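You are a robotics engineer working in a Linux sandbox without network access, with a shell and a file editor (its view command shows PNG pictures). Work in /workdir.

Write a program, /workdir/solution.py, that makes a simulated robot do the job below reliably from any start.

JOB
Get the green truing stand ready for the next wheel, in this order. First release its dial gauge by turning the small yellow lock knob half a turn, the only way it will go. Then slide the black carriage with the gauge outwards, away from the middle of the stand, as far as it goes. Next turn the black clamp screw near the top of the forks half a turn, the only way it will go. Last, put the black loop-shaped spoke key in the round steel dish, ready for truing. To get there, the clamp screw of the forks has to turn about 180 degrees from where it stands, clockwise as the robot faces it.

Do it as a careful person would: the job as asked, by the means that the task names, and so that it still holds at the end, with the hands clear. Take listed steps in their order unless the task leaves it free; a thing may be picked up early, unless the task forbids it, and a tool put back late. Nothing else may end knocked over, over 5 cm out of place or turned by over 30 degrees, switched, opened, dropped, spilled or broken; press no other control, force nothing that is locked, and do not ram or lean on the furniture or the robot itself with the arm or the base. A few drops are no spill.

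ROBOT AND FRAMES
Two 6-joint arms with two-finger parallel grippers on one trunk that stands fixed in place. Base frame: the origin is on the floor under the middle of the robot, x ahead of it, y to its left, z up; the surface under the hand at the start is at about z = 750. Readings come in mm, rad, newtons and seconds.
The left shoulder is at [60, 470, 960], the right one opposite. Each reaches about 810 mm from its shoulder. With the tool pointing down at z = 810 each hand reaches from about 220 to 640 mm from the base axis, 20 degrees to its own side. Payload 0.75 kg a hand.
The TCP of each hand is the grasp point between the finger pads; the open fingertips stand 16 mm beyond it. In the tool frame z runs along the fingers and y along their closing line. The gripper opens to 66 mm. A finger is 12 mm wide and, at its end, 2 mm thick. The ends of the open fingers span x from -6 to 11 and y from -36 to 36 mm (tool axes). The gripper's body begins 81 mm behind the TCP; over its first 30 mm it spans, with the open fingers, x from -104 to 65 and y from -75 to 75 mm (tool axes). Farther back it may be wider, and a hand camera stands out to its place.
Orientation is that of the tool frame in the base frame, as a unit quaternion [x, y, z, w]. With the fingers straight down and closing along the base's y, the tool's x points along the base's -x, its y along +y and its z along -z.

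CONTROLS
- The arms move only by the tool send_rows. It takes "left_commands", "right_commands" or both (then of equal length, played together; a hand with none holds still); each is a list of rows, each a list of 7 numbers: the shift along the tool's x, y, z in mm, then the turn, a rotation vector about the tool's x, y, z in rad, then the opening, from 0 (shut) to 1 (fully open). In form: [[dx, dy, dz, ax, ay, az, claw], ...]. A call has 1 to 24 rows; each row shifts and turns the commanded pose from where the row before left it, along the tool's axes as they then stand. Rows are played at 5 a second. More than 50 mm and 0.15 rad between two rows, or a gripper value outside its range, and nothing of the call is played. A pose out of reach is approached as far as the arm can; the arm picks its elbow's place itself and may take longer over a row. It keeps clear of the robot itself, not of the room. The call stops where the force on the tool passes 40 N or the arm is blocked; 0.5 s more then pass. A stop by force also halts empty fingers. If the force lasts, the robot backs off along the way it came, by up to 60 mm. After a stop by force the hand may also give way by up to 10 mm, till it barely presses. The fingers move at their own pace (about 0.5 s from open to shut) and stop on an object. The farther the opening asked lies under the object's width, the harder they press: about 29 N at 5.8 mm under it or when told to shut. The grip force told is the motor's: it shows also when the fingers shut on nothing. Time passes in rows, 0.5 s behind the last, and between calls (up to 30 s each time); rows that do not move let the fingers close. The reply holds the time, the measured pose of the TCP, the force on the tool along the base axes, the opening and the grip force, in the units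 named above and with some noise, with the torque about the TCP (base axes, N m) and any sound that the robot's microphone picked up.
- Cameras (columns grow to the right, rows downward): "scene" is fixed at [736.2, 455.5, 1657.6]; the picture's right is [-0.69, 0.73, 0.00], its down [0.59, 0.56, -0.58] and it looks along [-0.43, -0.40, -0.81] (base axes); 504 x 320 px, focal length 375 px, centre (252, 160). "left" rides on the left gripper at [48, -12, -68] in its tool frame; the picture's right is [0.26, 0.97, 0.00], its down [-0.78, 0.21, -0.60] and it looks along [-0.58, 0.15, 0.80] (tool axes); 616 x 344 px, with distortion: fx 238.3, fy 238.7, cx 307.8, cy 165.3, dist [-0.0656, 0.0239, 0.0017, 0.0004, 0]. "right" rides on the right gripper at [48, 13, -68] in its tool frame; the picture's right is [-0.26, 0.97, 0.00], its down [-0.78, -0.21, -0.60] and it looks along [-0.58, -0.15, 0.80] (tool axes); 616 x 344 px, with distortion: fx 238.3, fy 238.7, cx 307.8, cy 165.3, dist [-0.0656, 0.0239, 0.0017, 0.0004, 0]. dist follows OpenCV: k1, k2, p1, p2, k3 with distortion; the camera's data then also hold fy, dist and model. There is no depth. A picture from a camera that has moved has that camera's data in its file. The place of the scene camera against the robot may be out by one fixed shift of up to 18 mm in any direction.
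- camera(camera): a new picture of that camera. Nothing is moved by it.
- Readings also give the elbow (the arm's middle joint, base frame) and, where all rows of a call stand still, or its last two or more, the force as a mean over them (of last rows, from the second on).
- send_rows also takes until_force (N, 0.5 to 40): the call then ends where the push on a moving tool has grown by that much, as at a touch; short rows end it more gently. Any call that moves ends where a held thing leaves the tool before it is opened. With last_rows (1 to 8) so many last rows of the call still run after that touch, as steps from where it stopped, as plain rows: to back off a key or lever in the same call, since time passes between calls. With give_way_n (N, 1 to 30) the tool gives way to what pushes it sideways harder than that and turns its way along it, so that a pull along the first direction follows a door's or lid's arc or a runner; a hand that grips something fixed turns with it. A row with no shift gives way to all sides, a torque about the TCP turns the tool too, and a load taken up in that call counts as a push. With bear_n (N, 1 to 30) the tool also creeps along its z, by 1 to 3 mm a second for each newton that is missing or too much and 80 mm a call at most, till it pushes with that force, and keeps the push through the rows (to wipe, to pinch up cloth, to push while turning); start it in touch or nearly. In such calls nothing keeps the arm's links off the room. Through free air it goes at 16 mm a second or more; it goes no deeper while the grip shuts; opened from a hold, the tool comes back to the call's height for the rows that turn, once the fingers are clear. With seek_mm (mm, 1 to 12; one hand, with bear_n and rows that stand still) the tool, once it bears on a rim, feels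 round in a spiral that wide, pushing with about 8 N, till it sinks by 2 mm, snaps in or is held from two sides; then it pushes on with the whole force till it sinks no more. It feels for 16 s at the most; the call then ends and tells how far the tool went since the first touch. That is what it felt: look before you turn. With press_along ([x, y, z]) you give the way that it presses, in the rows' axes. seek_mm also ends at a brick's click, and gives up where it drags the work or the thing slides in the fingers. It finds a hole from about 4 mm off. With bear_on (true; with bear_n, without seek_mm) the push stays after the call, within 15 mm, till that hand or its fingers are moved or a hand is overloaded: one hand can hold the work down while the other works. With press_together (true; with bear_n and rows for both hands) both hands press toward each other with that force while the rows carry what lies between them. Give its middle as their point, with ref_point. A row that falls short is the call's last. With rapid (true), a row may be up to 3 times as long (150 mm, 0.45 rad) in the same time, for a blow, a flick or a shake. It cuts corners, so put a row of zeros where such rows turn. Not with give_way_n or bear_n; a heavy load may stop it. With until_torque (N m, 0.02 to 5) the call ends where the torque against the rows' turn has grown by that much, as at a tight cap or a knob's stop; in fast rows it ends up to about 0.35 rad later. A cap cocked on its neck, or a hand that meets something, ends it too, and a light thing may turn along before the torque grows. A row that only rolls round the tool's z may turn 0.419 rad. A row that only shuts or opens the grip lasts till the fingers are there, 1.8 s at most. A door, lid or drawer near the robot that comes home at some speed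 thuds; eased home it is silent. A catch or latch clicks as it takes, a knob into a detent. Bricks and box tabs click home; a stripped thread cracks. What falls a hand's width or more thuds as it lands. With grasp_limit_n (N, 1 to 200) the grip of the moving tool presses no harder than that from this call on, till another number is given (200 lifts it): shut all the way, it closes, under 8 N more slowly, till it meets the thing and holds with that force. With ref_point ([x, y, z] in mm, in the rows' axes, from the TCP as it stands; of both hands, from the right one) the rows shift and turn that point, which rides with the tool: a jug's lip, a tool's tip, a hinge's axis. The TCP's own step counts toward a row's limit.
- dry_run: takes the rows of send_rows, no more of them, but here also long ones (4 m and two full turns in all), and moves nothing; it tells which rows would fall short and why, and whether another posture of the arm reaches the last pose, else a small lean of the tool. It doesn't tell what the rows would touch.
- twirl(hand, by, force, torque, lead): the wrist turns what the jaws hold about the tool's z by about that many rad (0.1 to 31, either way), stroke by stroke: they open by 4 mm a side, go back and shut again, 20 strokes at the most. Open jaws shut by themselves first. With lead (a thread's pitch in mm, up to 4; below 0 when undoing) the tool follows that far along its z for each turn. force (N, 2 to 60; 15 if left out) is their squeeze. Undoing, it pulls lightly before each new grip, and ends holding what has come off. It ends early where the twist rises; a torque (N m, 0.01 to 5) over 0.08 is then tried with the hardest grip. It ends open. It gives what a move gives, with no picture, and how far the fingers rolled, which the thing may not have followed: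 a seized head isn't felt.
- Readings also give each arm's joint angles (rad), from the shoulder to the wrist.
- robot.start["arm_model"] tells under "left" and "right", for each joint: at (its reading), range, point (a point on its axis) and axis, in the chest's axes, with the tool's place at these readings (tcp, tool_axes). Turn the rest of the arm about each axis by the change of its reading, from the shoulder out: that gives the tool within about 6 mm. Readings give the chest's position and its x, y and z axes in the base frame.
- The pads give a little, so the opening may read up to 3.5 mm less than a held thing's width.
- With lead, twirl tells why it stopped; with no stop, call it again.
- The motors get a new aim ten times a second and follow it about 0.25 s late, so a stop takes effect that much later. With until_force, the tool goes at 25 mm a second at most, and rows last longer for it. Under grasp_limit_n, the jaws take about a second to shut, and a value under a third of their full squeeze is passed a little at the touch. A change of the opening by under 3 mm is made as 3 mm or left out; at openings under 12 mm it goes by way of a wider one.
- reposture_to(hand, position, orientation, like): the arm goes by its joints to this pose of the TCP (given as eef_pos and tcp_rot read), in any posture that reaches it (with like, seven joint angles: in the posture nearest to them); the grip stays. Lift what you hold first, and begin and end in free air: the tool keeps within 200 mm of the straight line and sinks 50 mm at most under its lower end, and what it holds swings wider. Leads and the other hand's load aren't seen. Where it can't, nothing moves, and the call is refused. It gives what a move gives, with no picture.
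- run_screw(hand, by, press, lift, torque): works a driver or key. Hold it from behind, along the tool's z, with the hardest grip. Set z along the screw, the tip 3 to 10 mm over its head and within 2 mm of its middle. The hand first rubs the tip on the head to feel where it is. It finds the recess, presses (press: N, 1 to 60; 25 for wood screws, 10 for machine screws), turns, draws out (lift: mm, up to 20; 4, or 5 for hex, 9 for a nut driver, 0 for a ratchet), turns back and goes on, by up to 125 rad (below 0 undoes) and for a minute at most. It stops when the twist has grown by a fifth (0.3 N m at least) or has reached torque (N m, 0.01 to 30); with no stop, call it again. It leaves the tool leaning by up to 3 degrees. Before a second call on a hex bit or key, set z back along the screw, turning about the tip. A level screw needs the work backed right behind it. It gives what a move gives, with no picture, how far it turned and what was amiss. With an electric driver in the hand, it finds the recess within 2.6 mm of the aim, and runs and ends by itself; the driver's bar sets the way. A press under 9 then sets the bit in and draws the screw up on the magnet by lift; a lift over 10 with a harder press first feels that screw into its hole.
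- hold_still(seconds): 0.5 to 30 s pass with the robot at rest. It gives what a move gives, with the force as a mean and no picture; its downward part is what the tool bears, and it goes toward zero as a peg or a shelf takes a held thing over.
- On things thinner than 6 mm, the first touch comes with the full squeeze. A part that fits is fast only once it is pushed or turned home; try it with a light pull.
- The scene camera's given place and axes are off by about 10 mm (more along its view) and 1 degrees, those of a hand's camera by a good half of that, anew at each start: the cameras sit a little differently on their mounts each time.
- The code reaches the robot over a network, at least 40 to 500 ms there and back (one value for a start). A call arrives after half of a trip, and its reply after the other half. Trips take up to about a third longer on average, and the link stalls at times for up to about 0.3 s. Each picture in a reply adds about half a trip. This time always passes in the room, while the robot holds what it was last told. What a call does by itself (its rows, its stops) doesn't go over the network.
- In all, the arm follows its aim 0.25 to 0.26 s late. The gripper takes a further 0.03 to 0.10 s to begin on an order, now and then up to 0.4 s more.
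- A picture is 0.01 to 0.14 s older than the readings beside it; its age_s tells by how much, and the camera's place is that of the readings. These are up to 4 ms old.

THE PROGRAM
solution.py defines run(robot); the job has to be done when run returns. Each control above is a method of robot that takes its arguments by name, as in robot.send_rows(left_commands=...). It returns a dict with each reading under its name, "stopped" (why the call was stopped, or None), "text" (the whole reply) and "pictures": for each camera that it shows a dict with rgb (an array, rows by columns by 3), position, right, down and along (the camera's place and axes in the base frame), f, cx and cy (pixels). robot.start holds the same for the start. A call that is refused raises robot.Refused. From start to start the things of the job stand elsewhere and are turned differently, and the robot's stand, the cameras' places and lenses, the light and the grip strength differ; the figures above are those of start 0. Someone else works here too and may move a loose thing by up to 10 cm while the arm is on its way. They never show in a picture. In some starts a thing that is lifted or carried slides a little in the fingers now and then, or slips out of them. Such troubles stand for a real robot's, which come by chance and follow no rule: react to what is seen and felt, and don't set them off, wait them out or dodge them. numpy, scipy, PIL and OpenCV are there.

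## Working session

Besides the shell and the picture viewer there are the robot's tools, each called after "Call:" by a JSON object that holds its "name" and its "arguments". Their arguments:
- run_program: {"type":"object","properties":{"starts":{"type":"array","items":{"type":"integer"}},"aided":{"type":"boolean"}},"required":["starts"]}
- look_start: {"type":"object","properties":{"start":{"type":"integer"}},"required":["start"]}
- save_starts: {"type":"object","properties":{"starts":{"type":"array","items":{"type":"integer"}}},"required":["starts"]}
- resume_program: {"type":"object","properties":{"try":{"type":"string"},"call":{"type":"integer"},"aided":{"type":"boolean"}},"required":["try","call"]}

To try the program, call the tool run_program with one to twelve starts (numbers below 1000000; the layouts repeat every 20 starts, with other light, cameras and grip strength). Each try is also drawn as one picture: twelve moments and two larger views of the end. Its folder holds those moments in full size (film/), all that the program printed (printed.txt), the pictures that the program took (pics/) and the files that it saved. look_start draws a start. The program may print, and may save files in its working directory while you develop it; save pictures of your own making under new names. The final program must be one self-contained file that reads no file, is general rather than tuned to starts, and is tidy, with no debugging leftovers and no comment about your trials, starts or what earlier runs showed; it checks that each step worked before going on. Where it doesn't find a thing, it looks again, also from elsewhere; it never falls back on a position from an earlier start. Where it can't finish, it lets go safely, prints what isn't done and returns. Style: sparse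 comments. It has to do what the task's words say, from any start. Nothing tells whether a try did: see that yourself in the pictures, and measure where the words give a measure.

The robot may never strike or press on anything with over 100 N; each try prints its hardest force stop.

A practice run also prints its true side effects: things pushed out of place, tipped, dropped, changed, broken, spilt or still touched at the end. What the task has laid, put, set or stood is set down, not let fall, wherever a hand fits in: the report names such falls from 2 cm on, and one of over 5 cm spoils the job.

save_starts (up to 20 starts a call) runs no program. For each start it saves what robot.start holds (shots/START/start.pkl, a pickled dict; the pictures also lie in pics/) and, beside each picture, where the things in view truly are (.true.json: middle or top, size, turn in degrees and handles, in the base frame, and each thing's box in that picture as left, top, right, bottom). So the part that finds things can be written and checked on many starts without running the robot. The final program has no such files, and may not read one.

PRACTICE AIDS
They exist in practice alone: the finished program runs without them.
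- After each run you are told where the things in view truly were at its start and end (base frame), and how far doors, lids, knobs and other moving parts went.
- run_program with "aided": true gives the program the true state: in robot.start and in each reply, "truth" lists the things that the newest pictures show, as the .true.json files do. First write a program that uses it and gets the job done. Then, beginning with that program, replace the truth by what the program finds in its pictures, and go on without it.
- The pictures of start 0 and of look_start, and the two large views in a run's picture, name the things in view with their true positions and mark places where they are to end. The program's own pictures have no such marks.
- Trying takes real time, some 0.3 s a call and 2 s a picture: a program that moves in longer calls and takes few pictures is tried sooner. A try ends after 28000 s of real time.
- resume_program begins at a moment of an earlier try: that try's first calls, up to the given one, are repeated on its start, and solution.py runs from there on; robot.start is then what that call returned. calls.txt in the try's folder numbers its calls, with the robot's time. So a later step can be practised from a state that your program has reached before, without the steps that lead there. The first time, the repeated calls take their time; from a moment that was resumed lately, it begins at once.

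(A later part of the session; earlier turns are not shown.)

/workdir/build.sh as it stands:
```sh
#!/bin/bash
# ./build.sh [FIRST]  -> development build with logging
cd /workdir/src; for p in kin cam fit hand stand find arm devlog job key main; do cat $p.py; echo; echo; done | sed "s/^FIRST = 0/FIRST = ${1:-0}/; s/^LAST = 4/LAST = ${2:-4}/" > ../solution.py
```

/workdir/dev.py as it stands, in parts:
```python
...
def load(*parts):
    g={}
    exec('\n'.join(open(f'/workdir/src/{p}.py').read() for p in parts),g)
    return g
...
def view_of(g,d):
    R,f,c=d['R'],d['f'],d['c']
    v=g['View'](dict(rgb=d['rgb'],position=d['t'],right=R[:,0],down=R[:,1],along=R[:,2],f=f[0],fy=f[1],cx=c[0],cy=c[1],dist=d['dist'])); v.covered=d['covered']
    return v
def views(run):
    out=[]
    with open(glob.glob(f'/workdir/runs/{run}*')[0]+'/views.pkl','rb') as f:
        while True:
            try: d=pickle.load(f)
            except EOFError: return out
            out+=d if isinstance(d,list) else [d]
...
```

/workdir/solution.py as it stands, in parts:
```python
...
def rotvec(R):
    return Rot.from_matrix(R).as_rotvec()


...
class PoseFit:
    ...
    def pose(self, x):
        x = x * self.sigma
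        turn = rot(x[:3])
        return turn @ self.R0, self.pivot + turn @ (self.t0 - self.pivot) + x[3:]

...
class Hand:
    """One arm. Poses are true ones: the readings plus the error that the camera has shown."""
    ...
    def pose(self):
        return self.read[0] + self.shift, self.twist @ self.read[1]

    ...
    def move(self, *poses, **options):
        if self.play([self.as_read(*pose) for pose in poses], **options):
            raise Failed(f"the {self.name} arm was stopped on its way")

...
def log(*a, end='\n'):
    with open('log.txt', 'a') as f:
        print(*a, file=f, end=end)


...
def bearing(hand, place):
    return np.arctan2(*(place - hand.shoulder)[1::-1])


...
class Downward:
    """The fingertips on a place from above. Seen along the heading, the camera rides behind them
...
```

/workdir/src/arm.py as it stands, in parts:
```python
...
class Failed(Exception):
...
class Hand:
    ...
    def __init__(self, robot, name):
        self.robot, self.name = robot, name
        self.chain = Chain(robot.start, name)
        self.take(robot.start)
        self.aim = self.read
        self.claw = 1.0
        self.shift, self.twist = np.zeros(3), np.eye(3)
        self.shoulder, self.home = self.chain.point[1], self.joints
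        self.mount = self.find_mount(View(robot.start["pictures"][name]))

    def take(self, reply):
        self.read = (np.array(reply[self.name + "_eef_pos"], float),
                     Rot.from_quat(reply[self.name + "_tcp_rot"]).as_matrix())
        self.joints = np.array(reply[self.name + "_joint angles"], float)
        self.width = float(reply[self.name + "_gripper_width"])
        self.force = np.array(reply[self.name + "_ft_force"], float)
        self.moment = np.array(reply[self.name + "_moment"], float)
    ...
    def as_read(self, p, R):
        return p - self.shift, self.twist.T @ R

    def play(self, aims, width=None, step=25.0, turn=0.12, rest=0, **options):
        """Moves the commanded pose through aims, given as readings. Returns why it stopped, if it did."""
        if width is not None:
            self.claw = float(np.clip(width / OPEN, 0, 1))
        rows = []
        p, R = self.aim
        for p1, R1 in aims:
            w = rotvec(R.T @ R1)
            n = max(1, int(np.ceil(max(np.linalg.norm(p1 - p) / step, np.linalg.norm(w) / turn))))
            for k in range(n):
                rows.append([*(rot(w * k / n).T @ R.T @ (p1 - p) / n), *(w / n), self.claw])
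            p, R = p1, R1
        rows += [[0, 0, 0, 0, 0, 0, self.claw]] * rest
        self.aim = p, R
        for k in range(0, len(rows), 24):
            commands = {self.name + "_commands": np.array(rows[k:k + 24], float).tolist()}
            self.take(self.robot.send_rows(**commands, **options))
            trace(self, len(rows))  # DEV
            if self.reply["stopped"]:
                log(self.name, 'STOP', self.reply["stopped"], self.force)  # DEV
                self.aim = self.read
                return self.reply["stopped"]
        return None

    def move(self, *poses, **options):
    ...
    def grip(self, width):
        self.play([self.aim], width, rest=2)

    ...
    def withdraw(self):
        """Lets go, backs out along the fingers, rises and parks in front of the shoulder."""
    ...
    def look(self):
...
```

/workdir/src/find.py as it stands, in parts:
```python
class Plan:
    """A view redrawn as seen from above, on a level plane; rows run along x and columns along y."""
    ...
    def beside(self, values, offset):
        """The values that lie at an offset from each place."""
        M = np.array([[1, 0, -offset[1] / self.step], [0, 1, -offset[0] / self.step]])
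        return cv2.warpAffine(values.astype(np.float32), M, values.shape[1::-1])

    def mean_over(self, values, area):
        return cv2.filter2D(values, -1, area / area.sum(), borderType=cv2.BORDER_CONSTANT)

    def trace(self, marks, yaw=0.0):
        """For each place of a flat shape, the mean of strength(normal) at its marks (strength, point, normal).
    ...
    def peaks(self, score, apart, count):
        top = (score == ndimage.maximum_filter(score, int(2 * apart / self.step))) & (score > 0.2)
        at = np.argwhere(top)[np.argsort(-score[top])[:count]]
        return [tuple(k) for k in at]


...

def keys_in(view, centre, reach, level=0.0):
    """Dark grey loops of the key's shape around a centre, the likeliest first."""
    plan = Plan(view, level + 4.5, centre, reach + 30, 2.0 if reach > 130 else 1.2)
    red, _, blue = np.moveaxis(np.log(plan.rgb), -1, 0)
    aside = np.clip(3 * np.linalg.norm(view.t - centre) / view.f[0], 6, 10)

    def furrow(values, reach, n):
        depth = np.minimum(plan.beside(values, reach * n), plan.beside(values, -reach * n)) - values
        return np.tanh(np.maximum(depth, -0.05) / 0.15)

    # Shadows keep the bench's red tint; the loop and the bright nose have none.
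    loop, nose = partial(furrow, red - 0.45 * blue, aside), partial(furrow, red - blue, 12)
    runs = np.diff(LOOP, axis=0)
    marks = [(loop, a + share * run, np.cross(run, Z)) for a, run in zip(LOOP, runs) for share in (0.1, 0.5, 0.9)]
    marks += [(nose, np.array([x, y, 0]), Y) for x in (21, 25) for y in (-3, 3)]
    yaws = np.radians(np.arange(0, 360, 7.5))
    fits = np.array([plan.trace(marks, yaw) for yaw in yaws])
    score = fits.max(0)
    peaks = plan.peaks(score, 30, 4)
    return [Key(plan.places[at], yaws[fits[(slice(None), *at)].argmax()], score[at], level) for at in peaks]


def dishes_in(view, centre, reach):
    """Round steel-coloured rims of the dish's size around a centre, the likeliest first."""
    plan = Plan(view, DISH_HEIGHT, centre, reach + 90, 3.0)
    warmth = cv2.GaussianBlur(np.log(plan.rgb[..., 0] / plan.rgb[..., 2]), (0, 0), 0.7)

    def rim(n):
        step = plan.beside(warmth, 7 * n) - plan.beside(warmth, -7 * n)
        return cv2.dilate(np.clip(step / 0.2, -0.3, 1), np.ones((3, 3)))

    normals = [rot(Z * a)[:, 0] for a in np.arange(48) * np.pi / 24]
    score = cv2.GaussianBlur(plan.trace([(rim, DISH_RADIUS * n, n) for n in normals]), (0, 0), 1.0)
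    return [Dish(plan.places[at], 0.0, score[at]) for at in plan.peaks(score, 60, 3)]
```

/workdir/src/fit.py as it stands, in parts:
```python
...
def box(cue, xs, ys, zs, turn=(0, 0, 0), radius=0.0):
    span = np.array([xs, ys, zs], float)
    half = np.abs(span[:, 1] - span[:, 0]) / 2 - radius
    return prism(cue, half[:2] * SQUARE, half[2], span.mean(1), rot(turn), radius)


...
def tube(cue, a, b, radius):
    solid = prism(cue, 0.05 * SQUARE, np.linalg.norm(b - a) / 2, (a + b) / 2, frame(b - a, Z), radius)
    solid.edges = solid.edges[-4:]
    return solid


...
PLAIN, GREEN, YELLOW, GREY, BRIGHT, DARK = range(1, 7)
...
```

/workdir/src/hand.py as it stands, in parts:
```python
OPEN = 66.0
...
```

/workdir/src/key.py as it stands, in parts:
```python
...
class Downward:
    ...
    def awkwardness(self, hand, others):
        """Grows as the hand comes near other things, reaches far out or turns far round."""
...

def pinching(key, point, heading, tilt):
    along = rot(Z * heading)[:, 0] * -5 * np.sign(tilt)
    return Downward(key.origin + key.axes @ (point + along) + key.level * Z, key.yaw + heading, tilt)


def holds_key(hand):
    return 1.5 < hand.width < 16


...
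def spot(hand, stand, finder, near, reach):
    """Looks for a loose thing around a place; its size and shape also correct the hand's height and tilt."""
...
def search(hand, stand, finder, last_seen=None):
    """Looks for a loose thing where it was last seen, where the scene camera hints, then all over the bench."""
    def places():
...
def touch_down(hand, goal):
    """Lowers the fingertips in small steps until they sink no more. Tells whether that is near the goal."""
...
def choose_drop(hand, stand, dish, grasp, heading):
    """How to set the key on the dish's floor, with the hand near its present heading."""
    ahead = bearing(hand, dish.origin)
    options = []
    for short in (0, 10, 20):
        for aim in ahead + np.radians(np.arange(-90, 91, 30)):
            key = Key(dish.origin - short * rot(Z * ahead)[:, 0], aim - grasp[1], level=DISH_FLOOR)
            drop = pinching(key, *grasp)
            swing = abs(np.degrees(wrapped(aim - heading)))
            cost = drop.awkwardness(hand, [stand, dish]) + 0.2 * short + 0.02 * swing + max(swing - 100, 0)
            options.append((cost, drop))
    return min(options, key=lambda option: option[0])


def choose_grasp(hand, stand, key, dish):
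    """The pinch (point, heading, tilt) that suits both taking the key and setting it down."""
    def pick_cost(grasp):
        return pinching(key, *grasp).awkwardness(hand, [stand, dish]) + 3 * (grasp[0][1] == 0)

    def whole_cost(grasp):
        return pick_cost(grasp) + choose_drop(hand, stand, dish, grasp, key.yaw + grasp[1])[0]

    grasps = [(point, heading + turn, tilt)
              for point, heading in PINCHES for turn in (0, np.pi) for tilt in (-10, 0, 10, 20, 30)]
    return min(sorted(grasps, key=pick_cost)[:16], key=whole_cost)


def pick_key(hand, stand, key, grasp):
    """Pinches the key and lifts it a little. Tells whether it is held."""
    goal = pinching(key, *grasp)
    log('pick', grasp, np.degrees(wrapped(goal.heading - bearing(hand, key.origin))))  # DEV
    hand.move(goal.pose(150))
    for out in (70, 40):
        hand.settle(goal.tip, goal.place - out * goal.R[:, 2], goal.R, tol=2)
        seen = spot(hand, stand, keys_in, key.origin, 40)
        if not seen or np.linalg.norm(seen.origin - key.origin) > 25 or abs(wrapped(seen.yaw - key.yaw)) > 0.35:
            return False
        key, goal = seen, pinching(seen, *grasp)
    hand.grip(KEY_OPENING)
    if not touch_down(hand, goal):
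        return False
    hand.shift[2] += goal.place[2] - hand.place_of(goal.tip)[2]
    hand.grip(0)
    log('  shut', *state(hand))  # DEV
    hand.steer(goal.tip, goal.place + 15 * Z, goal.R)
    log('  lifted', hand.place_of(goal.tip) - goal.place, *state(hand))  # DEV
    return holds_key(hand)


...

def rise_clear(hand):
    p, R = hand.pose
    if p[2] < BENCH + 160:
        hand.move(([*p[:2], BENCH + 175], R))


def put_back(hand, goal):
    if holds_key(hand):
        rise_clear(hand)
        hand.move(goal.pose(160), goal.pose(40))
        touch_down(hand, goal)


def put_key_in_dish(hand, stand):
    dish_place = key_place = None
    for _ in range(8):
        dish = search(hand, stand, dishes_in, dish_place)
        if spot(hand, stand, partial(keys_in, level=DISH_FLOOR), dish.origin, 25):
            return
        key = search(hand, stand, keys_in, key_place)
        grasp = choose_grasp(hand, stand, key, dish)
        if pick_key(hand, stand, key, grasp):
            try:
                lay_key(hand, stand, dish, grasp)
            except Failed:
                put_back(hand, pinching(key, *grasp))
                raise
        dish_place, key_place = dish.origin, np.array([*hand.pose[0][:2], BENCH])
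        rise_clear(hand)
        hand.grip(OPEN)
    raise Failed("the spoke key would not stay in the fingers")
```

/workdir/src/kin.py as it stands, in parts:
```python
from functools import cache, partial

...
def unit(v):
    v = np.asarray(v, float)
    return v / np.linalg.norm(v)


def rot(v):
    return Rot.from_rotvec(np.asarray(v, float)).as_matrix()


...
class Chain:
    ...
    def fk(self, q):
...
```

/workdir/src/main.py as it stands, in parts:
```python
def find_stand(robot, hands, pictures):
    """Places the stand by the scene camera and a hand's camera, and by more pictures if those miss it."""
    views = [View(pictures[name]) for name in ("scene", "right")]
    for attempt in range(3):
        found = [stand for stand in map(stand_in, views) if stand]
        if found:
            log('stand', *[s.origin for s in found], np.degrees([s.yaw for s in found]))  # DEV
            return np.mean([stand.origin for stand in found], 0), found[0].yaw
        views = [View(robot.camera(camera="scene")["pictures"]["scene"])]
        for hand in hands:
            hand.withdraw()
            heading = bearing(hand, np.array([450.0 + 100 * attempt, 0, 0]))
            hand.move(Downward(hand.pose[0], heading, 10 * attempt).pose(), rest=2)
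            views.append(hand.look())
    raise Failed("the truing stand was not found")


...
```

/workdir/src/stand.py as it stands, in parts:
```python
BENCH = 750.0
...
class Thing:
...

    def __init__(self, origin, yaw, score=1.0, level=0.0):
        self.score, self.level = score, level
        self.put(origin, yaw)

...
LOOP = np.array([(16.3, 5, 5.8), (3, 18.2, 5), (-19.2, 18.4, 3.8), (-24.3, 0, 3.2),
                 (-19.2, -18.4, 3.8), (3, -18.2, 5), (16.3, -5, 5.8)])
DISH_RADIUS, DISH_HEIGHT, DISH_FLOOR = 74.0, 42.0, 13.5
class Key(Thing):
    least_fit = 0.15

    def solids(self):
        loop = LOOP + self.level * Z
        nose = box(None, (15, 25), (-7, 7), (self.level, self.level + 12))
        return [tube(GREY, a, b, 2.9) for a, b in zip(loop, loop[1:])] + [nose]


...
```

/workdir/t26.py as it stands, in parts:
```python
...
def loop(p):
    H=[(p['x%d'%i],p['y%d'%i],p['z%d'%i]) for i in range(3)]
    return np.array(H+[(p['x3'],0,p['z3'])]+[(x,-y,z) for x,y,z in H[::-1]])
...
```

```bash
cd /workdir && cat > src/e9.py <<'E'
def run(robot):
    h = Hand(robot, "left")
    def probe(goal):
        p, R = h.aim
        rows = []
        for p1, R1 in (goal.pose(150), goal.pose()):
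            rows.append([*(R.T @ (p1 - p)), *rotvec(R.T @ R1), 0.4])
            p, R = p1, R1
        return robot.dry_run(left_commands=np.array(rows).tolist())
    place = np.array([228., 83, 750])
    b = bearing(h, place)
    r = probe(Downward(place, b, 0))
    log({k: (v if k != 'pictures' else '') for k, v in r.items()})
    log(probe(Downward(place + [100, 100, 0], b, 0))['text'])
    for place in ([234., 114, 750], [228., 83, 750], [238, 20, 750.]):
        for tilt in (-20, -10, 0, 10, 20):
            for turn in (-90, -60, -30, 0, 30, 60, 90):
                log(place, tilt, turn, probe(Downward(place, bearing(h, np.array(place)) + np.radians(turn), tilt))['text'][:150].replace('\n', ' | '))
    g = Downward([223, 87, 765], b - 0.2, 0)
    h.move(g.pose(150), rest=2)
    log('OK', h.reply['text'])
    h.move(g.pose(), rest=2)
    log('BLOCKED', h.reply['text'], h.aim[0] - h.read[0], list(h.reply))
    h.move(g.pose(150), rest=2)
    log('BACK', h.reply['text'], h.aim[0] - h.read[0])
E
(cd src; for p in kin cam fit hand stand find arm devlog job key e9; do cat $p.py; echo; echo; done) > solution.py
```

```text
(no output)
```

Call:
{"name": "run_program", "arguments": {"starts": [15]}}

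```text
start 15: the program ran to its end; ended at 15 s after 110 calls; force stops 0; side effects: none; picture: runs/016_start15/film.png
truly, at the start (base frame, mm): lock knob of the gauge middle [431.0, 58.0, 781.0], turned to 180.0 degrees (shut 0.0, open 180.0); gauge carriage middle [431.0, 23.0, 837.0], slid to 0.0 (shut 0.0, open 40.0); clamp screw of the forks middle [395.0, -100.0, 940.0], turned to 0.0 degrees (shut 0.0, open 1080.0); spoke key middle [234.0, 114.0, 754.0], turned -123.0 degrees; steel parts dish middle [576.0, 283.0, 771.0], turned -69.0 degrees; moving fork middle [437.0, -100.0, 954.0], slid to 0.0 (shut 0.0, open 7.0); gauge plunger middle [483.0, 21.0, 863.0], slid to -0.0 (shut 0.0, open 8.0); truing stand middle [500.0, -65.0, 879.0], turned 180.0 degrees
truly, at the end (base frame, mm): lock knob of the gauge middle [431.0, 58.0, 781.0], turned to 180.0 degrees (shut 0.0, open 180.0); gauge carriage middle [431.0, 23.0, 837.0], slid to 0.0 (shut 0.0, open 40.0); clamp screw of the forks middle [395.0, -100.0, 940.0], turned to 0.0 degrees (shut 0.0, open 1080.0); spoke key middle [234.0, 114.0, 754.0], turned -123.0 degrees; steel parts dish middle [576.0, 283.0, 771.0], turned -69.0 degrees; moving fork middle [437.0, -100.0, 954.0], slid to 0.0 (shut 0.0, open 7.0); gauge plunger middle [483.0, 21.0, 863.0], slid to -0.0 (shut 0.0, open 8.0); truing stand middle [500.0, -65.0, 879.0], turned 180.0 degrees
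truly, parts that move: lock knob of the gauge turns from 0 (shut) to 180 (open) degrees: 180 at the start, 180 to 180 on the way, 180 at the end; gauge carriage slides from 0 (shut) to 40 (open) mm: 0 at the start, 0 to 0 on the way, 0 at the end; clamp screw of the forks turns from 0 (shut) to 1080 (open) degrees: 0 at the start, 0 to 0 on the way, 0 at the end; moving fork slides from 0 (shut) to 7 (open) mm: 0 at the start, 0 to 0 on the way, 0 at the end; gauge plunger slides from 0 (shut) to 8 (open) mm: -0 at the start, -0 to -0 on the way, -0 at the end
```

```bash
cd /workdir; head -8 runs/016_start15/log.txt | cut -c1-900; echo ...; grep -A14 "^BLOCKED" runs/016_start15/log.txt | cut -c1-500; grep -c . runs/016_start15/log.txt
```

```text
left mount 0.55 [ 45.1 -11.5 -71.6] [ 46.1 -11.6 -67.4]
{'stopped': None, 'text': "left hand would fall short: row 2 (row 2: the arm would meet the robot's body; short by 43.0 mm and 0.0 rad; no clear posture reaches the last pose from here; it does with the tool turned by [-0.105, 0.244, 0.0] rad about the base axes)", 'left hand would fall short': "row 2 (row 2: the arm would meet the robot's body; short by 43.0 mm and 0.0 rad; no clear posture reaches the last pose from here; it does with the tool turned by [-0.105, 0.244, 0.0] rad about the base axes)", 'pictures': ''}
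every row is in reach
[234.0, 114, 750] -20 -90 left hand would fall short: row 2 (row 2: the arm would meet the robot's body; short by 58.0 mm and 0.0 rad; no clear posture reaches the last pose fr
[234.0, 114, 750] -20 -60 left hand would fall short: row 2 (row 2: the arm would meet the robot's body; short by 55.0 mm and 0.0 rad; no clear posture reaches the last pose fr
[234.0, 114, 750] -20 -30 left hand would fall short: row 2 (row 2: the arm would meet the robot's body; short by 43.0 mm and 0.0 rad; no clear posture reaches the last pose fr
[234.0, 114, 750] -20 0 every row is in reach
[234.0, 114, 750] -20 30 every row is in reach
...
BLOCKED time_s: 12.9
left_eef_pos: [226.9, 80.6, 823.3]
left_tcp_rot: [0.627, 0.779, -0.002, 0.008]
left_ft_force: [1.2, -2.3, 6.5]
left_moment: [0.34, 0.2, 0.04]
left_gripper_width: 65.9
left_grasp_force: 0.0
left_joint angles: [1.168, 0.442, 0.0, 1.784, -0.005, 0.901, -0.187]
left_elbow: [132.1, 303.1, 1205.9]
left hand out of reach, approached as far as the arm can: row 5 (row 5: the arm would meet the robot's body; short by 12.0 mm and 0.0 rad)
right_eef_pos: [277.7, -82.5, 1078.8]
right_tcp_rot: [-0.002, 1.0, -0.005, -0.004]
right_ft_force: [-0.4, -1.8, -0.5]
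right_moment: [0.06, -0.15, -0.03]
right_gripper_width: 65.9
173
```

```bash
cd /workdir && grep -A24 "^BLOCKED" runs/016_start15/log.txt | tail -10 | cut -c1-300; tail -1 runs/016_start15/log.txt | cut -c1-200; python - <<'E'
import re
rows={}
for l in open('/workdir/runs/016_start15/log.txt'):
    m=re.match(r'(\[.*?\]) (-?\d+) (-?\d+) (.*)',l)
    if m:
        t=m[4];s=re.search(r'short by ([\d.]+)',t)
        rows.setdefault((m[1],m[2]),[]).append('  .' if 'every' in t else '%3.0f'%float(s[1]) if 'body' in t else ' ?'+t[30:70])
for k,v in rows.items(): print(k,*v)
E
python - <<'E'
import pickle
d=pickle.load(open('/workdir/shots/15/start.pkl','rb'));print(d['text'][:300] if 'text' in d else d.keys())
for s in (0,5,9,15,35): d=pickle.load(open(f'/workdir/shots/{s}/start.pkl','rb'));print(s,d['chest position'],d['chest axes'][0])
E
```

```text
right_grasp_force: 0.0
right_joint angles: [1.058, 0.323, 0.0, 1.07, 0.002, 1.761, 1.054]
right_elbow: [134.0, -337.9, 1226.0]
left joints allow a turn about the tool's z of: [2.793, -3.142]
chest position: [0.1, -0.1, 959.9]
chest axes: [[1.0, 0.0, 0.0], [0.0, 1.0, 0.0], [0.0, 0.0, 1.0]] [ -3.3   3.6 -43.3] ['stopped', 'text', 'time_s', 'left_eef_pos', 'left_tcp_rot', 'left_ft_force', 'left_moment', 'left_gripper_width', 'left_grasp_force', 'left_joint angles', 'left_elbow', 'left hand out of reach, approached as far as
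BACK time_s: 15.1
left_eef_pos: [224.1, 86.0, 954.2]
left_tcp_rot: [0.628, 0.778, 0.009, -0.011]
left_ft_force: [0.8, -0.4, -7.9]
chest axes: [[1.0, 0.0, 0.0], [0.0, 1.0, 0.0], [0.0, 0.0, 1.0]] [ -0.5  -1.8 -24.2]
('[234.0, 114, 750]', '-20')  58  55  43   .   .   .   .
('[234.0, 114, 750]', '-10')  24  36  31  19   .   .   .
('[234.0, 114, 750]', '0')   .  22  27  30   .   .   .
('[234.0, 114, 750]', '10')   .   5  22  41  25   6   .
('[234.0, 114, 750]', '20')   .   .  14  60  52  20  44
('[228.0, 83, 750]', '-20')  63  64  ?w 1, 2 (row 1: the arm would meet the ot  ?w 1, 2 (row 1: the arm would meet the ot   .   .   .
('[228.0, 83, 750]', '-10')  36  45  48  34   .   .   .
('[228.0, 83, 750]', '0')   .  34  43  43  20   .   .
('[228.0, 83, 750]', '10')   .  20  38  52  33   6  24
('[228.0, 83, 750]', '20')   .   .  38  69  68  33  56
('[238, 20, 750.0]', '-20')  46  ?w 1, 2 (row 1: the arm would meet the ot  ?w 1, 2 (row 1: the arm would meet the ot  ?w 1, 2 (row 1: the arm would meet the ot  ?w 1, 2 (row 1: the arm would meet the ot   .   .
('[238, 20, 750.0]', '-10')   .  26  ?w 1, 2 (row 1: the arm would meet the ot  ?w 1, 2 (row 1: the arm would meet the ot  ?w 1 (row 1: the arm would meet the other   .   .
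('[238, 20, 750.0]', '0')   .   .  11  21   .   .   .
('[238, 20, 750.0]', '10')   .   .   .  30   .   4   .
('[238, 20, 750.0]', '20')   .   .   .  49  46  19  36
time_s: 0.0
left_eef_pos: [308.3, 175.2, 1079.8]
left_tcp_rot: [0.0, 1.0, 0.004, -0.002]
left_ft_force: [-1.0, 1.8, -0.5]
left_moment: [-0.06, -0.06, -0.02]
left_gripper_width: 65.9
left_grasp_force: 0.1
left_joint angles: [0.873, 0.098, 0.0, 1.384, -0.002, 1.669, 0.871]
left_elbow: [116.8, 401.9, 1
0 [-0.0, 0.2, 959.9] [1.0, -0.0002, 0.0]
5 [0.2, -0.0, 960.1] [1.0, 0.0, 0.0]
9 [-0.2, 0.1, 960.1] [1.0, -0.0002, 0.0]
15 [0.1, -0.1, 959.9] [1.0, -0.0002, 0.0]
35 [0.0, -0.0, 960.0] [1.0, -0.0002, 0.0]
```

```bash
cd /workdir
python - <<'E'
p='src/arm.py';s=open(p).read()
s=s.replace('''            if self.reply["stopped"]:
                log(self.name, 'STOP', self.reply["stopped"], self.force)  # DEV
                self.aim = self.read
                return self.reply["stopped"]
        return None
''','''            if self.reply["stopped"] or f"{self.name} hand out of reach" in self.reply["text"]:
                log(self.name, 'STOP', self.reply["stopped"], [v for k, v in self.reply.items() if 'out of reach' in k], self.force)  # DEV
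                self.aim = self.read
                return True
        return False

    def can_reach(self, *poses):
        rows, (p, R) = [], self.aim
        for pose in poses:
            p1, R1 = self.as_read(*pose)
            rows.append([*(R.T @ (p1 - p)), *rotvec(R.T @ R1), self.claw])
            p, R = p1, R1
        return "fall short" not in self.robot.dry_run(**{self.name + "_commands": np.array(rows).tolist()})["text"]
''')
s=s.replace("Returns why it stopped, if it did.","Tells whether it was stopped short.")
s=s.replace('''        self.shift, self.twist = np.zeros(3), np.eye(3)

    def find_mount''','''        self.shift, self.twist = np.zeros(3), np.eye(3)
        # Rows that fell short leave the commanded pose uncertain; naming it outright settles that.
        p, R = self.chain.fk(goal)[:2]
        with suppress(self.robot.Refused):
            self.take(self.robot.reposture_to(hand=self.name, position=p.tolist(), like=goal.tolist(),
                                              orientation=Rot.from_matrix(R).as_quat().tolist()))
            self.aim = p, R
            log('  parked', self.aim[0] - self.read[0], self.joints - goal, self.reply['time_s'])  # DEV

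    def find_mount''')
open(p,'w').write(s)
p='src/kin.py';s=open(p).read();s=s.replace("from functools","from contextlib import suppress\nfrom functools");open(p,'w').write(s)

p='src/find.py';s=open(p).read()
a=s.index("def keys_in");b=s.index("def dishes_in")
s=s[:a]+'''def loops_in(plan, marks):
    yaws = np.radians(np.arange(0, 360, 7.5))
    fits = np.array([plan.trace(marks, yaw) for yaw in yaws])
    score = fits.max(0)
    return [Key(plan.places[at], yaws[fits[(slice(None), *at)].argmax()], score[at]) for at in plan.peaks(score, 30, 4)]


def wire_marks(strength):
    runs = np.diff(LOOP, axis=0)
    return [(strength, a + share * run, np.cross(run, Z)) for a, run in zip(LOOP, runs) for share in (0.1, 0.5, 0.9)]


def keys_in(view, centre, reach):
    """Dark grey loops of the key's shape on the bench around a centre, the likeliest first."""
    plan = Plan(view, 4.5, centre, reach + 30, 2.0 if reach > 130 else 1.2)
    red, _, blue = np.moveaxis(np.log(plan.rgb), -1, 0)
    blur = np.clip(3 * np.linalg.norm(view.t - centre) / view.f[0], 6, 10)
    # Shadows keep the bench's red tint; the wire and the bright nose have none.
    wire, nose = partial(plan.furrow, red - 0.45 * blue, blur), partial(plan.furrow, red - blue, 12)
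    return loops_in(plan, wire_marks(wire) + [(nose, np.array([x, y, 0]), Y) for x in (21, 25) for y in (-3, 3)])


def shows_key_in(view, dish):
    plan = Plan(view, DISH_FLOOR + 4.5, dish.origin, DISH_RADIUS, 1.5)
    keys = loops_in(plan, wire_marks(partial(plan.furrow, np.log(plan.rgb.mean(-1)), 7)))
    log('    in dish', [(round(float(k.score), 2), int(np.linalg.norm(k.origin - dish.origin))) for k in keys])  # DEV
    return any(key.score > 0.55 and np.linalg.norm(key.origin - dish.origin) < 45 for key in keys)


'''+s[b:]
s=s.replace('''    def mean_over(''','''    def furrow(self, values, reach, n):
        """How clearly each place lies lower than both sides of it along n, up to 1."""
        depth = np.minimum(self.beside(values, reach * n), self.beside(values, -reach * n)) - values
        return np.tanh(np.maximum(depth, -0.05) / 0.15)

    def mean_over(''')
open(p,'w').write(s)

p='src/stand.py';s=open(p).read()
s=s.replace('''    def __init__(self, origin, yaw, score=1.0, level=0.0):
        self.score, self.level = score, level
''','''    def __init__(self, origin, yaw, score=1.0):
        self.score = score
''').replace('''        loop = LOOP + self.level * Z
        nose = box(None, (15, 25), (-7, 7), (self.level, self.level + 12))
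        return [tube(GREY, a, b, 2.9) for a, b in zip(loop, loop[1:])] + [nose]
''','''        return [tube(GREY, a, b, 2.9) for a, b in zip(LOOP, LOOP[1:])] + [box(None, (15, 25), (-7, 7), (0, 12))]
''').replace("least_fit = 0.15","least_fit = 0.2")
open(p,'w').write(s)

p='src/key.py';s=open(p).read()
s=s.replace('''def pinching(key, point, heading, tilt):
    along = rot(Z * heading)[:, 0] * -5 * np.sign(tilt)
    return Downward(key.origin + key.axes @ (point + along) + key.level * Z, key.yaw + heading, tilt)
''','''def pinching(key, point, heading, tilt):
    along = rot(Z * heading)[:, 0] * -5 * np.sign(tilt)
    return Downward(key.origin + key.axes @ (point + along), key.yaw + heading, tilt)
''')
s=s.replace('''            key = Key(dish.origin - short * rot(Z * ahead)[:, 0], aim - grasp[1], level=DISH_FLOOR)
            drop = pinching(key, *grasp)
''','''            drop = pinching(Key(dish.origin - short * rot(Z * ahead)[:, 0], aim - grasp[1]), *grasp)
            drop.place += DISH_FLOOR * Z
''')
a=s.index("def choose_grasp");b=s.index("def pick_key")
s=s[:a]+'''def choose_grasp(hand, stand, key, dish):
    """The pinch (point, heading, tilt) that best suits both taking the key and setting it down."""
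    def cost(grasp):
        pick = pinching(key, *grasp)
        own = pick.awkwardness(hand, [stand, dish]) + 3 * (grasp[0][1] == 0)
        return own + (choose_drop(hand, stand, dish, grasp, pick.heading)[0] if own < 60 else 1000)

    grasps = [(point, heading + turn, tilt)
              for point, heading in PINCHES for turn in (0, np.pi) for tilt in range(-20, 31, 10)]
    for grasp in sorted(grasps, key=cost)[:20]:
        pick = pinching(key, *grasp)
        p, R = pick.pose(-10)
        # The margin towards the robot's body covers what a closer look may still change.
        if hand.can_reach(pick.pose(150), (p, R), (p - 14 * unit([*p[:2], 0]), R)):
            return grasp
        log('  cannot', grasp)  # DEV
    raise Failed("the spoke key lies out of reach")


'''+s[b:]
s=s.replace('''        if spot(hand, stand, partial(keys_in, level=DISH_FLOOR), dish.origin, 25):
''','''        if shows_key_in(hand.look(), dish):
''')
s=s.replace('''        rise_clear(hand)
        hand.grip(OPEN)
''','''        hand.withdraw()
''')
a=s.index("def rise_clear");b=s.index("def put_key_in_dish")
s=s[:a]+'''def put_back(hand, goal):
    if holds_key(hand):
        p, R = hand.pose
        hand.move(([*p[:2], BENCH + 175], R), goal.pose(160), goal.pose(40))
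        touch_down(hand, goal)


'''+s[b:]
open(p,'w').write(s)
E
cat > t34.py <<'E'
from dev import *
g=load('kin','cam','fit','hand','stand','find');g['log']=lambda *a:print(*a[1:],end=' ')
for run in sys.argv[1:]:
    V=[d for d in views(run) if d['tag']=='spot' and 'level' in d['finder']]
    for d in V[:1]+V[-1:]:
        print(run,d['truth'].get('spoke key',{'centre':[0,0,0]})['centre'][2],end=' ');print(g['shows_key_in'](view_of(g,d),g['Dish'](d['near'],0)))
E
python t34.py 015_start13 015_start15 015_start7 015_start19 015_start4 015_start9 014_start17
```

```text
015_start13 754.0 [(0.4, 88), (0.27, 77), (0.25, 65), (0.25, 79)] False
015_start13 768.0 [(0.79, 6), (0.4, 87), (0.3, 78), (0.25, 78)] True
015_start15 754.0 [(0.31, 79), (0.24, 75), (0.21, 76), (0.2, 75)] False
015_start15 768.0 [(0.83, 1), (0.26, 75), (0.25, 76), (0.24, 78)] True
015_start7 754.0 [(0.3, 77), (0.27, 77), (0.27, 76), (0.27, 77)] False
015_start7 768.0 [(0.84, 4), (0.32, 77), (0.27, 75), (0.26, 76)] True
015_start19 754.0 [(0.39, 84), (0.3, 75), (0.22, 67)] False
015_start19 768.0 [(0.95, 4), (0.41, 84), (0.35, 77), (0.27, 81)] True
015_start4 754.0 [(0.33, 75), (0.28, 76), (0.28, 74), (0.26, 76)] False
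015_start4 768.0 [(0.87, 8), (0.32, 76), (0.31, 78), (0.27, 76)] True
015_start9 754.0 [(0.38, 71), (0.38, 87), (0.33, 76), (0.31, 87)] False
015_start9 768.0 [(0.9, 2), (0.37, 91), (0.35, 75), (0.29, 75)] True
014_start17 754.0 [(0.43, 89), (0.31, 75), (0.27, 85), (0.25, 68)] False
014_start17 768.0 [(0.89, 1), (0.38, 90), (0.33, 77), (0.27, 77)] True
```

```bash
cd /workdir && ./build.sh 3 4 && python -c "import solution"
```

```text
(no output)
```

Call:
{"name": "run_program", "arguments": {"starts": [115,105,158,211,312,422], "aided": true}}

```text
start 115: the program ran to its end; ended at 118 s after 69 calls; force stops 0; side effects: none; picture: runs/017_start115/film.png
truly, at the start (base frame, mm): lock knob of the gauge middle [431.0, 58.0, 781.0], turned to 180.0 degrees (shut 0.0, open 180.0); gauge carriage middle [431.0, 23.0, 837.0], slid to 0.0 (shut 0.0, open 40.0); clamp screw of the forks middle [395.0, -100.0, 940.0], turned to 0.0 degrees (shut 0.0, open 1080.0); spoke key middle [234.0, 114.0, 754.0], turned -123.0 degrees; steel parts dish middle [576.0, 283.0, 771.0], turned -69.0 degrees; moving fork middle [437.0, -100.0, 954.0], slid to 0.0 (shut 0.0, open 7.0); gauge plunger middle [483.0, 21.0, 863.0], slid to -0.0 (shut 0.0, open 8.0); truing stand middle [500.0, -65.0, 879.0], turned 180.0 degrees
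truly, at the end (base frame, mm): lock knob of the gauge middle [431.0, 58.0, 781.0], turned to 180.0 degrees (shut 0.0, open 180.0); gauge carriage middle [431.0, 23.0, 837.0], slid to 0.0 (shut 0.0, open 40.0); clamp screw of the forks middle [395.0, -100.0, 940.0], turned to 0.0 degrees (shut 0.0, open 1080.0); spoke key middle [579.0, 283.0, 768.0], turned -49.0 degrees; steel parts dish middle [576.0, 283.0, 771.0], turned -69.0 degrees; moving fork middle [437.0, -100.0, 954.0], slid to 0.0 (shut 0.0, open 7.0); truing stand middle [500.0, -65.0, 879.0], turned 180.0 degrees; spoke 2 anticlockwise of the valve hole middle [627.0, -517.0, 862.0], turned to -0.0 degrees (shut 0.0, open 25.0); spoke 4 anticlockwise of the valve hole middle [628.0, -533.0, 867.0], turned to -0.0 degrees (shut 0.0, open 25.0)
truly, parts that move: lock knob of the gauge turns from 0 (shut) to 180 (open) degrees: 180 at the start, 180 to 180 on the way, 180 at the end; gauge carriage slides from 0 (shut) to 40 (open) mm: 0 at the start, 0 to 0 on the way, 0 at the end; clamp screw of the forks turns from 0 (shut) to 1080 (open) degrees: 0 at the start, 0 to 0 on the way, 0 at the end; moving fork slides from 0 (shut) to 7 (open) mm: 0 at the start, 0 to 0 on the way, 0 at the end; gauge plunger slides from 0 (shut) to 8 (open) mm: -0 at the start, -0 to -0 on the way, -0 at the end; spoke 4 anticlockwise of the valve hole turns from 0 (shut) to 25 (open) degrees: -0 at the start, -0 to -0 on the way, -0 at the end; gauge needle turns from -5 (shut) to 600 (open) degrees: -0 at the start, -0 to -0 on the way, -0 at the end; spoke 2 anticlockwise of the valve hole turns from 0 (shut) to 25 (open) degrees: -0 at the start, -0 to -0 on the way, -0 at the end

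start 105: the program ran to its end; ended at 116 s after 62 calls; force stops 0; side effects: none; picture: runs/017_start105/film.png
truly, at the start (base frame, mm): lock knob of the gauge middle [431.0, -42.0, 781.0], turned to 180.0 degrees (shut 0.0, open 180.0); gauge carriage middle [431.0, -77.0, 837.0], slid to 0.0 (shut 0.0, open 40.0); clamp screw of the forks middle [395.0, -200.0, 940.0], turned to 0.0 degrees (shut 0.0, open 1080.0); spoke key middle [238.0, 87.0, 754.0], turned -142.0 degrees; steel parts dish middle [476.0, 256.0, 771.0], turned 126.0 degrees; moving fork middle [437.0, -200.0, 954.0], slid to 0.0 (shut 0.0, open 7.0); gauge plunger middle [483.0, -79.0, 863.0], slid to -0.0 (shut 0.0, open 8.0); truing stand middle [500.0, -165.0, 879.0], turned -180.0 degrees
truly, at the end (base frame, mm): lock knob of the gauge middle [431.0, -42.0, 781.0], turned to 180.0 degrees (shut 0.0, open 180.0); gauge carriage middle [431.0, -77.0, 837.0], slid to 0.0 (shut 0.0, open 40.0); clamp screw of the forks middle [395.0, -200.0, 940.0], turned to 0.0 degrees (shut 0.0, open 1080.0); spoke key middle [478.0, 255.0, 768.0], turned -148.0 degrees; steel parts dish middle [476.0, 256.0, 771.0], turned 126.0 degrees; moving fork middle [437.0, -200.0, 954.0], slid to 0.0 (shut 0.0, open 7.0); truing stand middle [500.0, -165.0, 879.0], turned -180.0 degrees
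truly, parts that move: lock knob of the gauge turns from 0 (shut) to 180 (open) degrees: 180 at the start, 180 to 180 on the way, 180 at the end; gauge carriage slides from 0 (shut) to 40 (open) mm: 0 at the start, 0 to 0 on the way, 0 at the end; clamp screw of the forks turns from 0 (shut) to 1080 (open) degrees: 0 at the start, 0 to 0 on the way, 0 at the end; moving fork slides from 0 (shut) to 7 (open) mm: 0 at the start, 0 to 0 on the way, 0 at the end; gauge plunger slides from 0 (shut) to 8 (open) mm: -0 at the start, -0 to -0 on the way, -0 at the end; gauge needle turns from -5 (shut) to 600 (open) degrees: -0 at the start, -0 to -0 on the way, -0 at the end

start 158: the program ran to its end; ended at 1180 s after 692 calls; force stops 4, the hardest at 44 N; side effects: none; picture: runs/017_start158/film.png
truly, at the start (base frame, mm): lock knob of the gauge middle [481.0, 8.0, 781.0], turned to 180.0 degrees (shut 0.0, open 180.0); gauge carriage middle [481.0, -27.0, 837.0], slid to 0.0 (shut 0.0, open 40.0); clamp screw of the forks middle [445.0, -150.0, 940.0], turned to 0.0 degrees (shut 0.0, open 1080.0); spoke key middle [294.0, 78.0, 754.0], turned -154.0 degrees; steel parts dish middle [601.0, 258.0, 771.0], turned -26.0 degrees; moving fork middle [487.0, -150.0, 954.0], slid to 0.0 (shut 0.0, open 7.0); truing stand middle [550.0, -115.0, 879.0], turned 180.0 degrees
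truly, at the end (base frame, mm): lock knob of the gauge middle [481.0, 8.0, 781.0], turned to 180.0 degrees (shut 0.0, open 180.0); gauge carriage middle [481.0, -27.0, 837.0], slid to 0.0 (shut 0.0, open 40.0); clamp screw of the forks middle [445.0, -150.0, 940.0], turned to 0.0 degrees (shut 0.0, open 1080.0); spoke key middle [291.0, 81.0, 754.0], turned -151.0 degrees; steel parts dish middle [601.0, 258.0, 771.0], turned -26.0 degrees; moving fork middle [487.0, -150.0, 954.0], slid to 0.0 (shut 0.0, open 7.0); truing stand middle [550.0, -115.0, 879.0], turned 180.0 degrees
truly, parts that move: lock knob of the gauge turns from 0 (shut) to 180 (open) degrees: 180 at the start, 180 to 180 on the way, 180 at the end; gauge carriage slides from 0 (shut) to 40 (open) mm: 0 at the start, 0 to 0 on the way, 0 at the end; clamp screw of the forks turns from 0 (shut) to 1080 (open) degrees: 0 at the start, 0 to 0 on the way, 0 at the end; moving fork slides from 0 (shut) to 7 (open) mm: 0 at the start, 0 to 0 on the way, 0 at the end; gauge needle turns from -5 (shut) to 600 (open) degrees: -0 at the start, -0 to -0 on the way, -0 at the end; gauge plunger slides from 0 (shut) to 8 (open) mm: -0 at the start, -0 to -0 on the way, -0 at the end
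Stopped, as the spoke key would not stay in the fingers. Not done: put the spoke key in the dish.

start 211: the program ran to its end; ended at 91 s after 60 calls; force stops 0; side effects: none; picture: runs/017_start211/film.png
truly, at the start (base frame, mm): lock knob of the gauge middle [431.0, -42.0, 781.0], turned to 180.0 degrees (shut 0.0, open 180.0); gauge carriage middle [431.0, -77.0, 837.0], slid to 0.0 (shut 0.0, open 40.0); clamp screw of the forks middle [395.0, -200.0, 940.0], turned to 0.0 degrees (shut 0.0, open 1080.0); spoke key middle [335.0, 78.0, 754.0], turned 135.0 degrees; steel parts dish middle [530.0, 117.0, 771.0], turned -172.0 degrees; moving fork middle [437.0, -200.0, 954.0], slid to 0.0 (shut 0.0, open 7.0); truing stand middle [500.0, -165.0, 879.0], turned 180.0 degrees
truly, at the end (base frame, mm): lock knob of the gauge middle [431.0, -42.0, 781.0], turned to 180.0 degrees (shut 0.0, open 180.0); gauge carriage middle [431.0, -77.0, 837.0], slid to 0.0 (shut 0.0, open 40.0); clamp screw of the forks middle [395.0, -200.0, 940.0], turned to 0.0 degrees (shut 0.0, open 1080.0); spoke key middle [533.0, 117.0, 768.0], turned 176.0 degrees; steel parts dish middle [530.0, 117.0, 771.0], turned -172.0 degrees; moving fork middle [437.0, -200.0, 954.0], slid to 0.0 (shut 0.0, open 7.0); gauge plunger middle [483.0, -79.0, 863.0], slid to -0.0 (shut 0.0, open 8.0); truing stand middle [500.0, -165.0, 879.0], turned 180.0 degrees
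truly, parts that move: lock knob of the gauge turns from 0 (shut) to 180 (open) degrees: 180 at the start, 180 to 180 on the way, 180 at the end; gauge carriage slides from 0 (shut) to 40 (open) mm: 0 at the start, 0 to 0 on the way, 0 at the end; clamp screw of the forks turns from 0 (shut) to 1080 (open) degrees: 0 at the start, 0 to 0 on the way, 0 at the end; moving fork slides from 0 (shut) to 7 (open) mm: 0 at the start, 0 to 0 on the way, 0 at the end; gauge plunger slides from 0 (shut) to 8 (open) mm: -0 at the start, -0 to -0 on the way, -0 at the end; gauge needle turns from -5 (shut) to 600 (open) degrees: -0 at the start, -0 to -0 on the way, -0 at the end

start 312: the program ran to its end; ended at 720 s after 444 calls; force stops 1, the hardest at 40 N; side effects: none; picture: runs/017_start312/film.png
truly, at the start (base frame, mm): lock knob of the gauge middle [431.0, -42.0, 781.0], turned to 180.0 degrees (shut 0.0, open 180.0); gauge carriage middle [431.0, -77.0, 837.0], slid to 0.0 (shut 0.0, open 40.0); clamp screw of the forks middle [395.0, -200.0, 940.0], turned to 0.0 degrees (shut 0.0, open 1080.0); spoke key middle [372.0, 136.0, 754.0], turned 87.0 degrees; steel parts dish middle [588.0, 177.0, 771.0], turned 108.0 degrees; moving fork middle [437.0, -200.0, 954.0], slid to 0.0 (shut 0.0, open 7.0); gauge needle middle [431.0, -68.0, 867.0], turned to -0.0 degrees (shut -5.0, open 600.0); gauge plunger middle [483.0, -79.0, 863.0], slid to -0.0 (shut 0.0, open 8.0); truing stand middle [500.0, -165.0, 879.0], turned 180.0 degrees
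truly, at the end (base frame, mm): lock knob of the gauge middle [431.0, -42.0, 781.0], turned to 180.0 degrees (shut 0.0, open 180.0); gauge carriage middle [431.0, -77.0, 837.0], slid to 0.0 (shut 0.0, open 40.0); clamp screw of the forks middle [395.0, -200.0, 940.0], turned to 0.0 degrees (shut 0.0, open 1080.0); spoke key middle [352.0, 120.0, 754.0], turned 64.0 degrees; steel parts dish middle [588.0, 177.0, 771.0], turned 108.0 degrees; moving fork middle [437.0, -200.0, 954.0], slid to 0.0 (shut 0.0, open 7.0); gauge plunger middle [483.0, -79.0, 863.0], slid to -0.0 (shut 0.0, open 8.0); truing stand middle [500.0, -165.0, 879.0], turned 180.0 degrees
truly, parts that move: lock knob of the gauge turns from 0 (shut) to 180 (open) degrees: 180 at the start, 180 to 180 on the way, 180 at the end; gauge carriage slides from 0 (shut) to 40 (open) mm: 0 at the start, 0 to 0 on the way, 0 at the end; clamp screw of the forks turns from 0 (shut) to 1080 (open) degrees: 0 at the start, 0 to 0 on the way, 0 at the end; moving fork slides from 0 (shut) to 7 (open) mm: 0 at the start, 0 to 0 on the way, 0 at the end; gauge needle turns from -5 (shut) to 600 (open) degrees: -0 at the start, -0 to -0 on the way, -0 at the end; gauge plunger slides from 0 (shut) to 8 (open) mm: -0 at the start, -0 to -0 on the way, -0 at the end
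Stopped, as the steel dish did not stay in place. Not done: put the spoke key in the dish.

start 422: the program ran to its end; ended at 101 s after 62 calls; force stops 0; side effects: none; picture: runs/017_start422/film.png
truly, at the start (base frame, mm): lock knob of the gauge middle [431.0, 58.0, 781.0], turned to 180.0 degrees (shut 0.0, open 180.0); gauge carriage middle [431.0, 23.0, 837.0], slid to 0.0 (shut 0.0, open 40.0); clamp screw of the forks middle [395.0, -100.0, 940.0], turned to 0.0 degrees (shut 0.0, open 1080.0); spoke key middle [262.0, 229.0, 754.0], turned 26.0 degrees; steel parts dish middle [562.0, 280.0, 771.0], turned -26.0 degrees; moving fork middle [437.0, -100.0, 954.0], slid to 0.0 (shut 0.0, open 7.0); gauge needle middle [431.0, 32.0, 867.0], turned to -0.0 degrees (shut -5.0, open 600.0); gauge plunger middle [483.0, 21.0, 863.0], slid to -0.0 (shut 0.0, open 8.0); truing stand middle [500.0, -65.0, 879.0], turned -180.0 degrees
truly, at the end (base frame, mm): lock knob of the gauge middle [431.0, 58.0, 781.0], turned to 180.0 degrees (shut 0.0, open 180.0); gauge carriage middle [431.0, 23.0, 837.0], slid to 0.0 (shut 0.0, open 40.0); clamp screw of the forks middle [395.0, -100.0, 940.0], turned to 0.0 degrees (shut 0.0, open 1080.0); spoke key middle [556.0, 281.0, 768.0], turned 6.0 degrees; steel parts dish middle [562.0, 280.0, 771.0], turned -26.0 degrees; moving fork middle [437.0, -100.0, 954.0], slid to 0.0 (shut 0.0, open 7.0); truing stand middle [500.0, -65.0, 879.0], turned -180.0 degrees; spoke 2 anticlockwise of the valve hole middle [627.0, -517.0, 862.0], turned to -0.0 degrees (shut 0.0, open 25.0); spoke 4 anticlockwise of the valve hole middle [628.0, -532.0, 867.0], turned to -0.0 degrees (shut 0.0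, open 25.0); spoke 28 anticlockwise of the valve hole middle [653.0, -460.0, 846.0], turned to -0.0 degrees (shut 0.0, open 25.0)
truly, parts that move: lock knob of the gauge turns from 0 (shut) to 180 (open) degrees: 180 at the start, 180 to 180 on the way, 180 at the end; gauge carriage slides from 0 (shut) to 40 (open) mm: 0 at the start, 0 to 0 on the way, 0 at the end; clamp screw of the forks turns from 0 (shut) to 1080 (open) degrees: 0 at the start, 0 to 0 on the way, 0 at the end; moving fork slides from 0 (shut) to 7 (open) mm: 0 at the start, 0 to 0 on the way, 0 at the end; gauge needle turns from -5 (shut) to 600 (open) degrees: -0 at the start, -0 to -0 on the way, -0 at the end; gauge plunger slides from 0 (shut) to 8 (open) mm: -0 at the start, -0 to -0 on the way, -0 at the end; spoke 2 anticlockwise of the valve hole turns from 0 (shut) to 25 (open) degrees: -0 at the start, -0 to -0 on the way, -0 at the end; spoke 4 anticlockwise of the valve hole turns from 0 (shut) to 25 (open) degrees: -0 at the start, -0 to -0 on the way, -0 at the end
```

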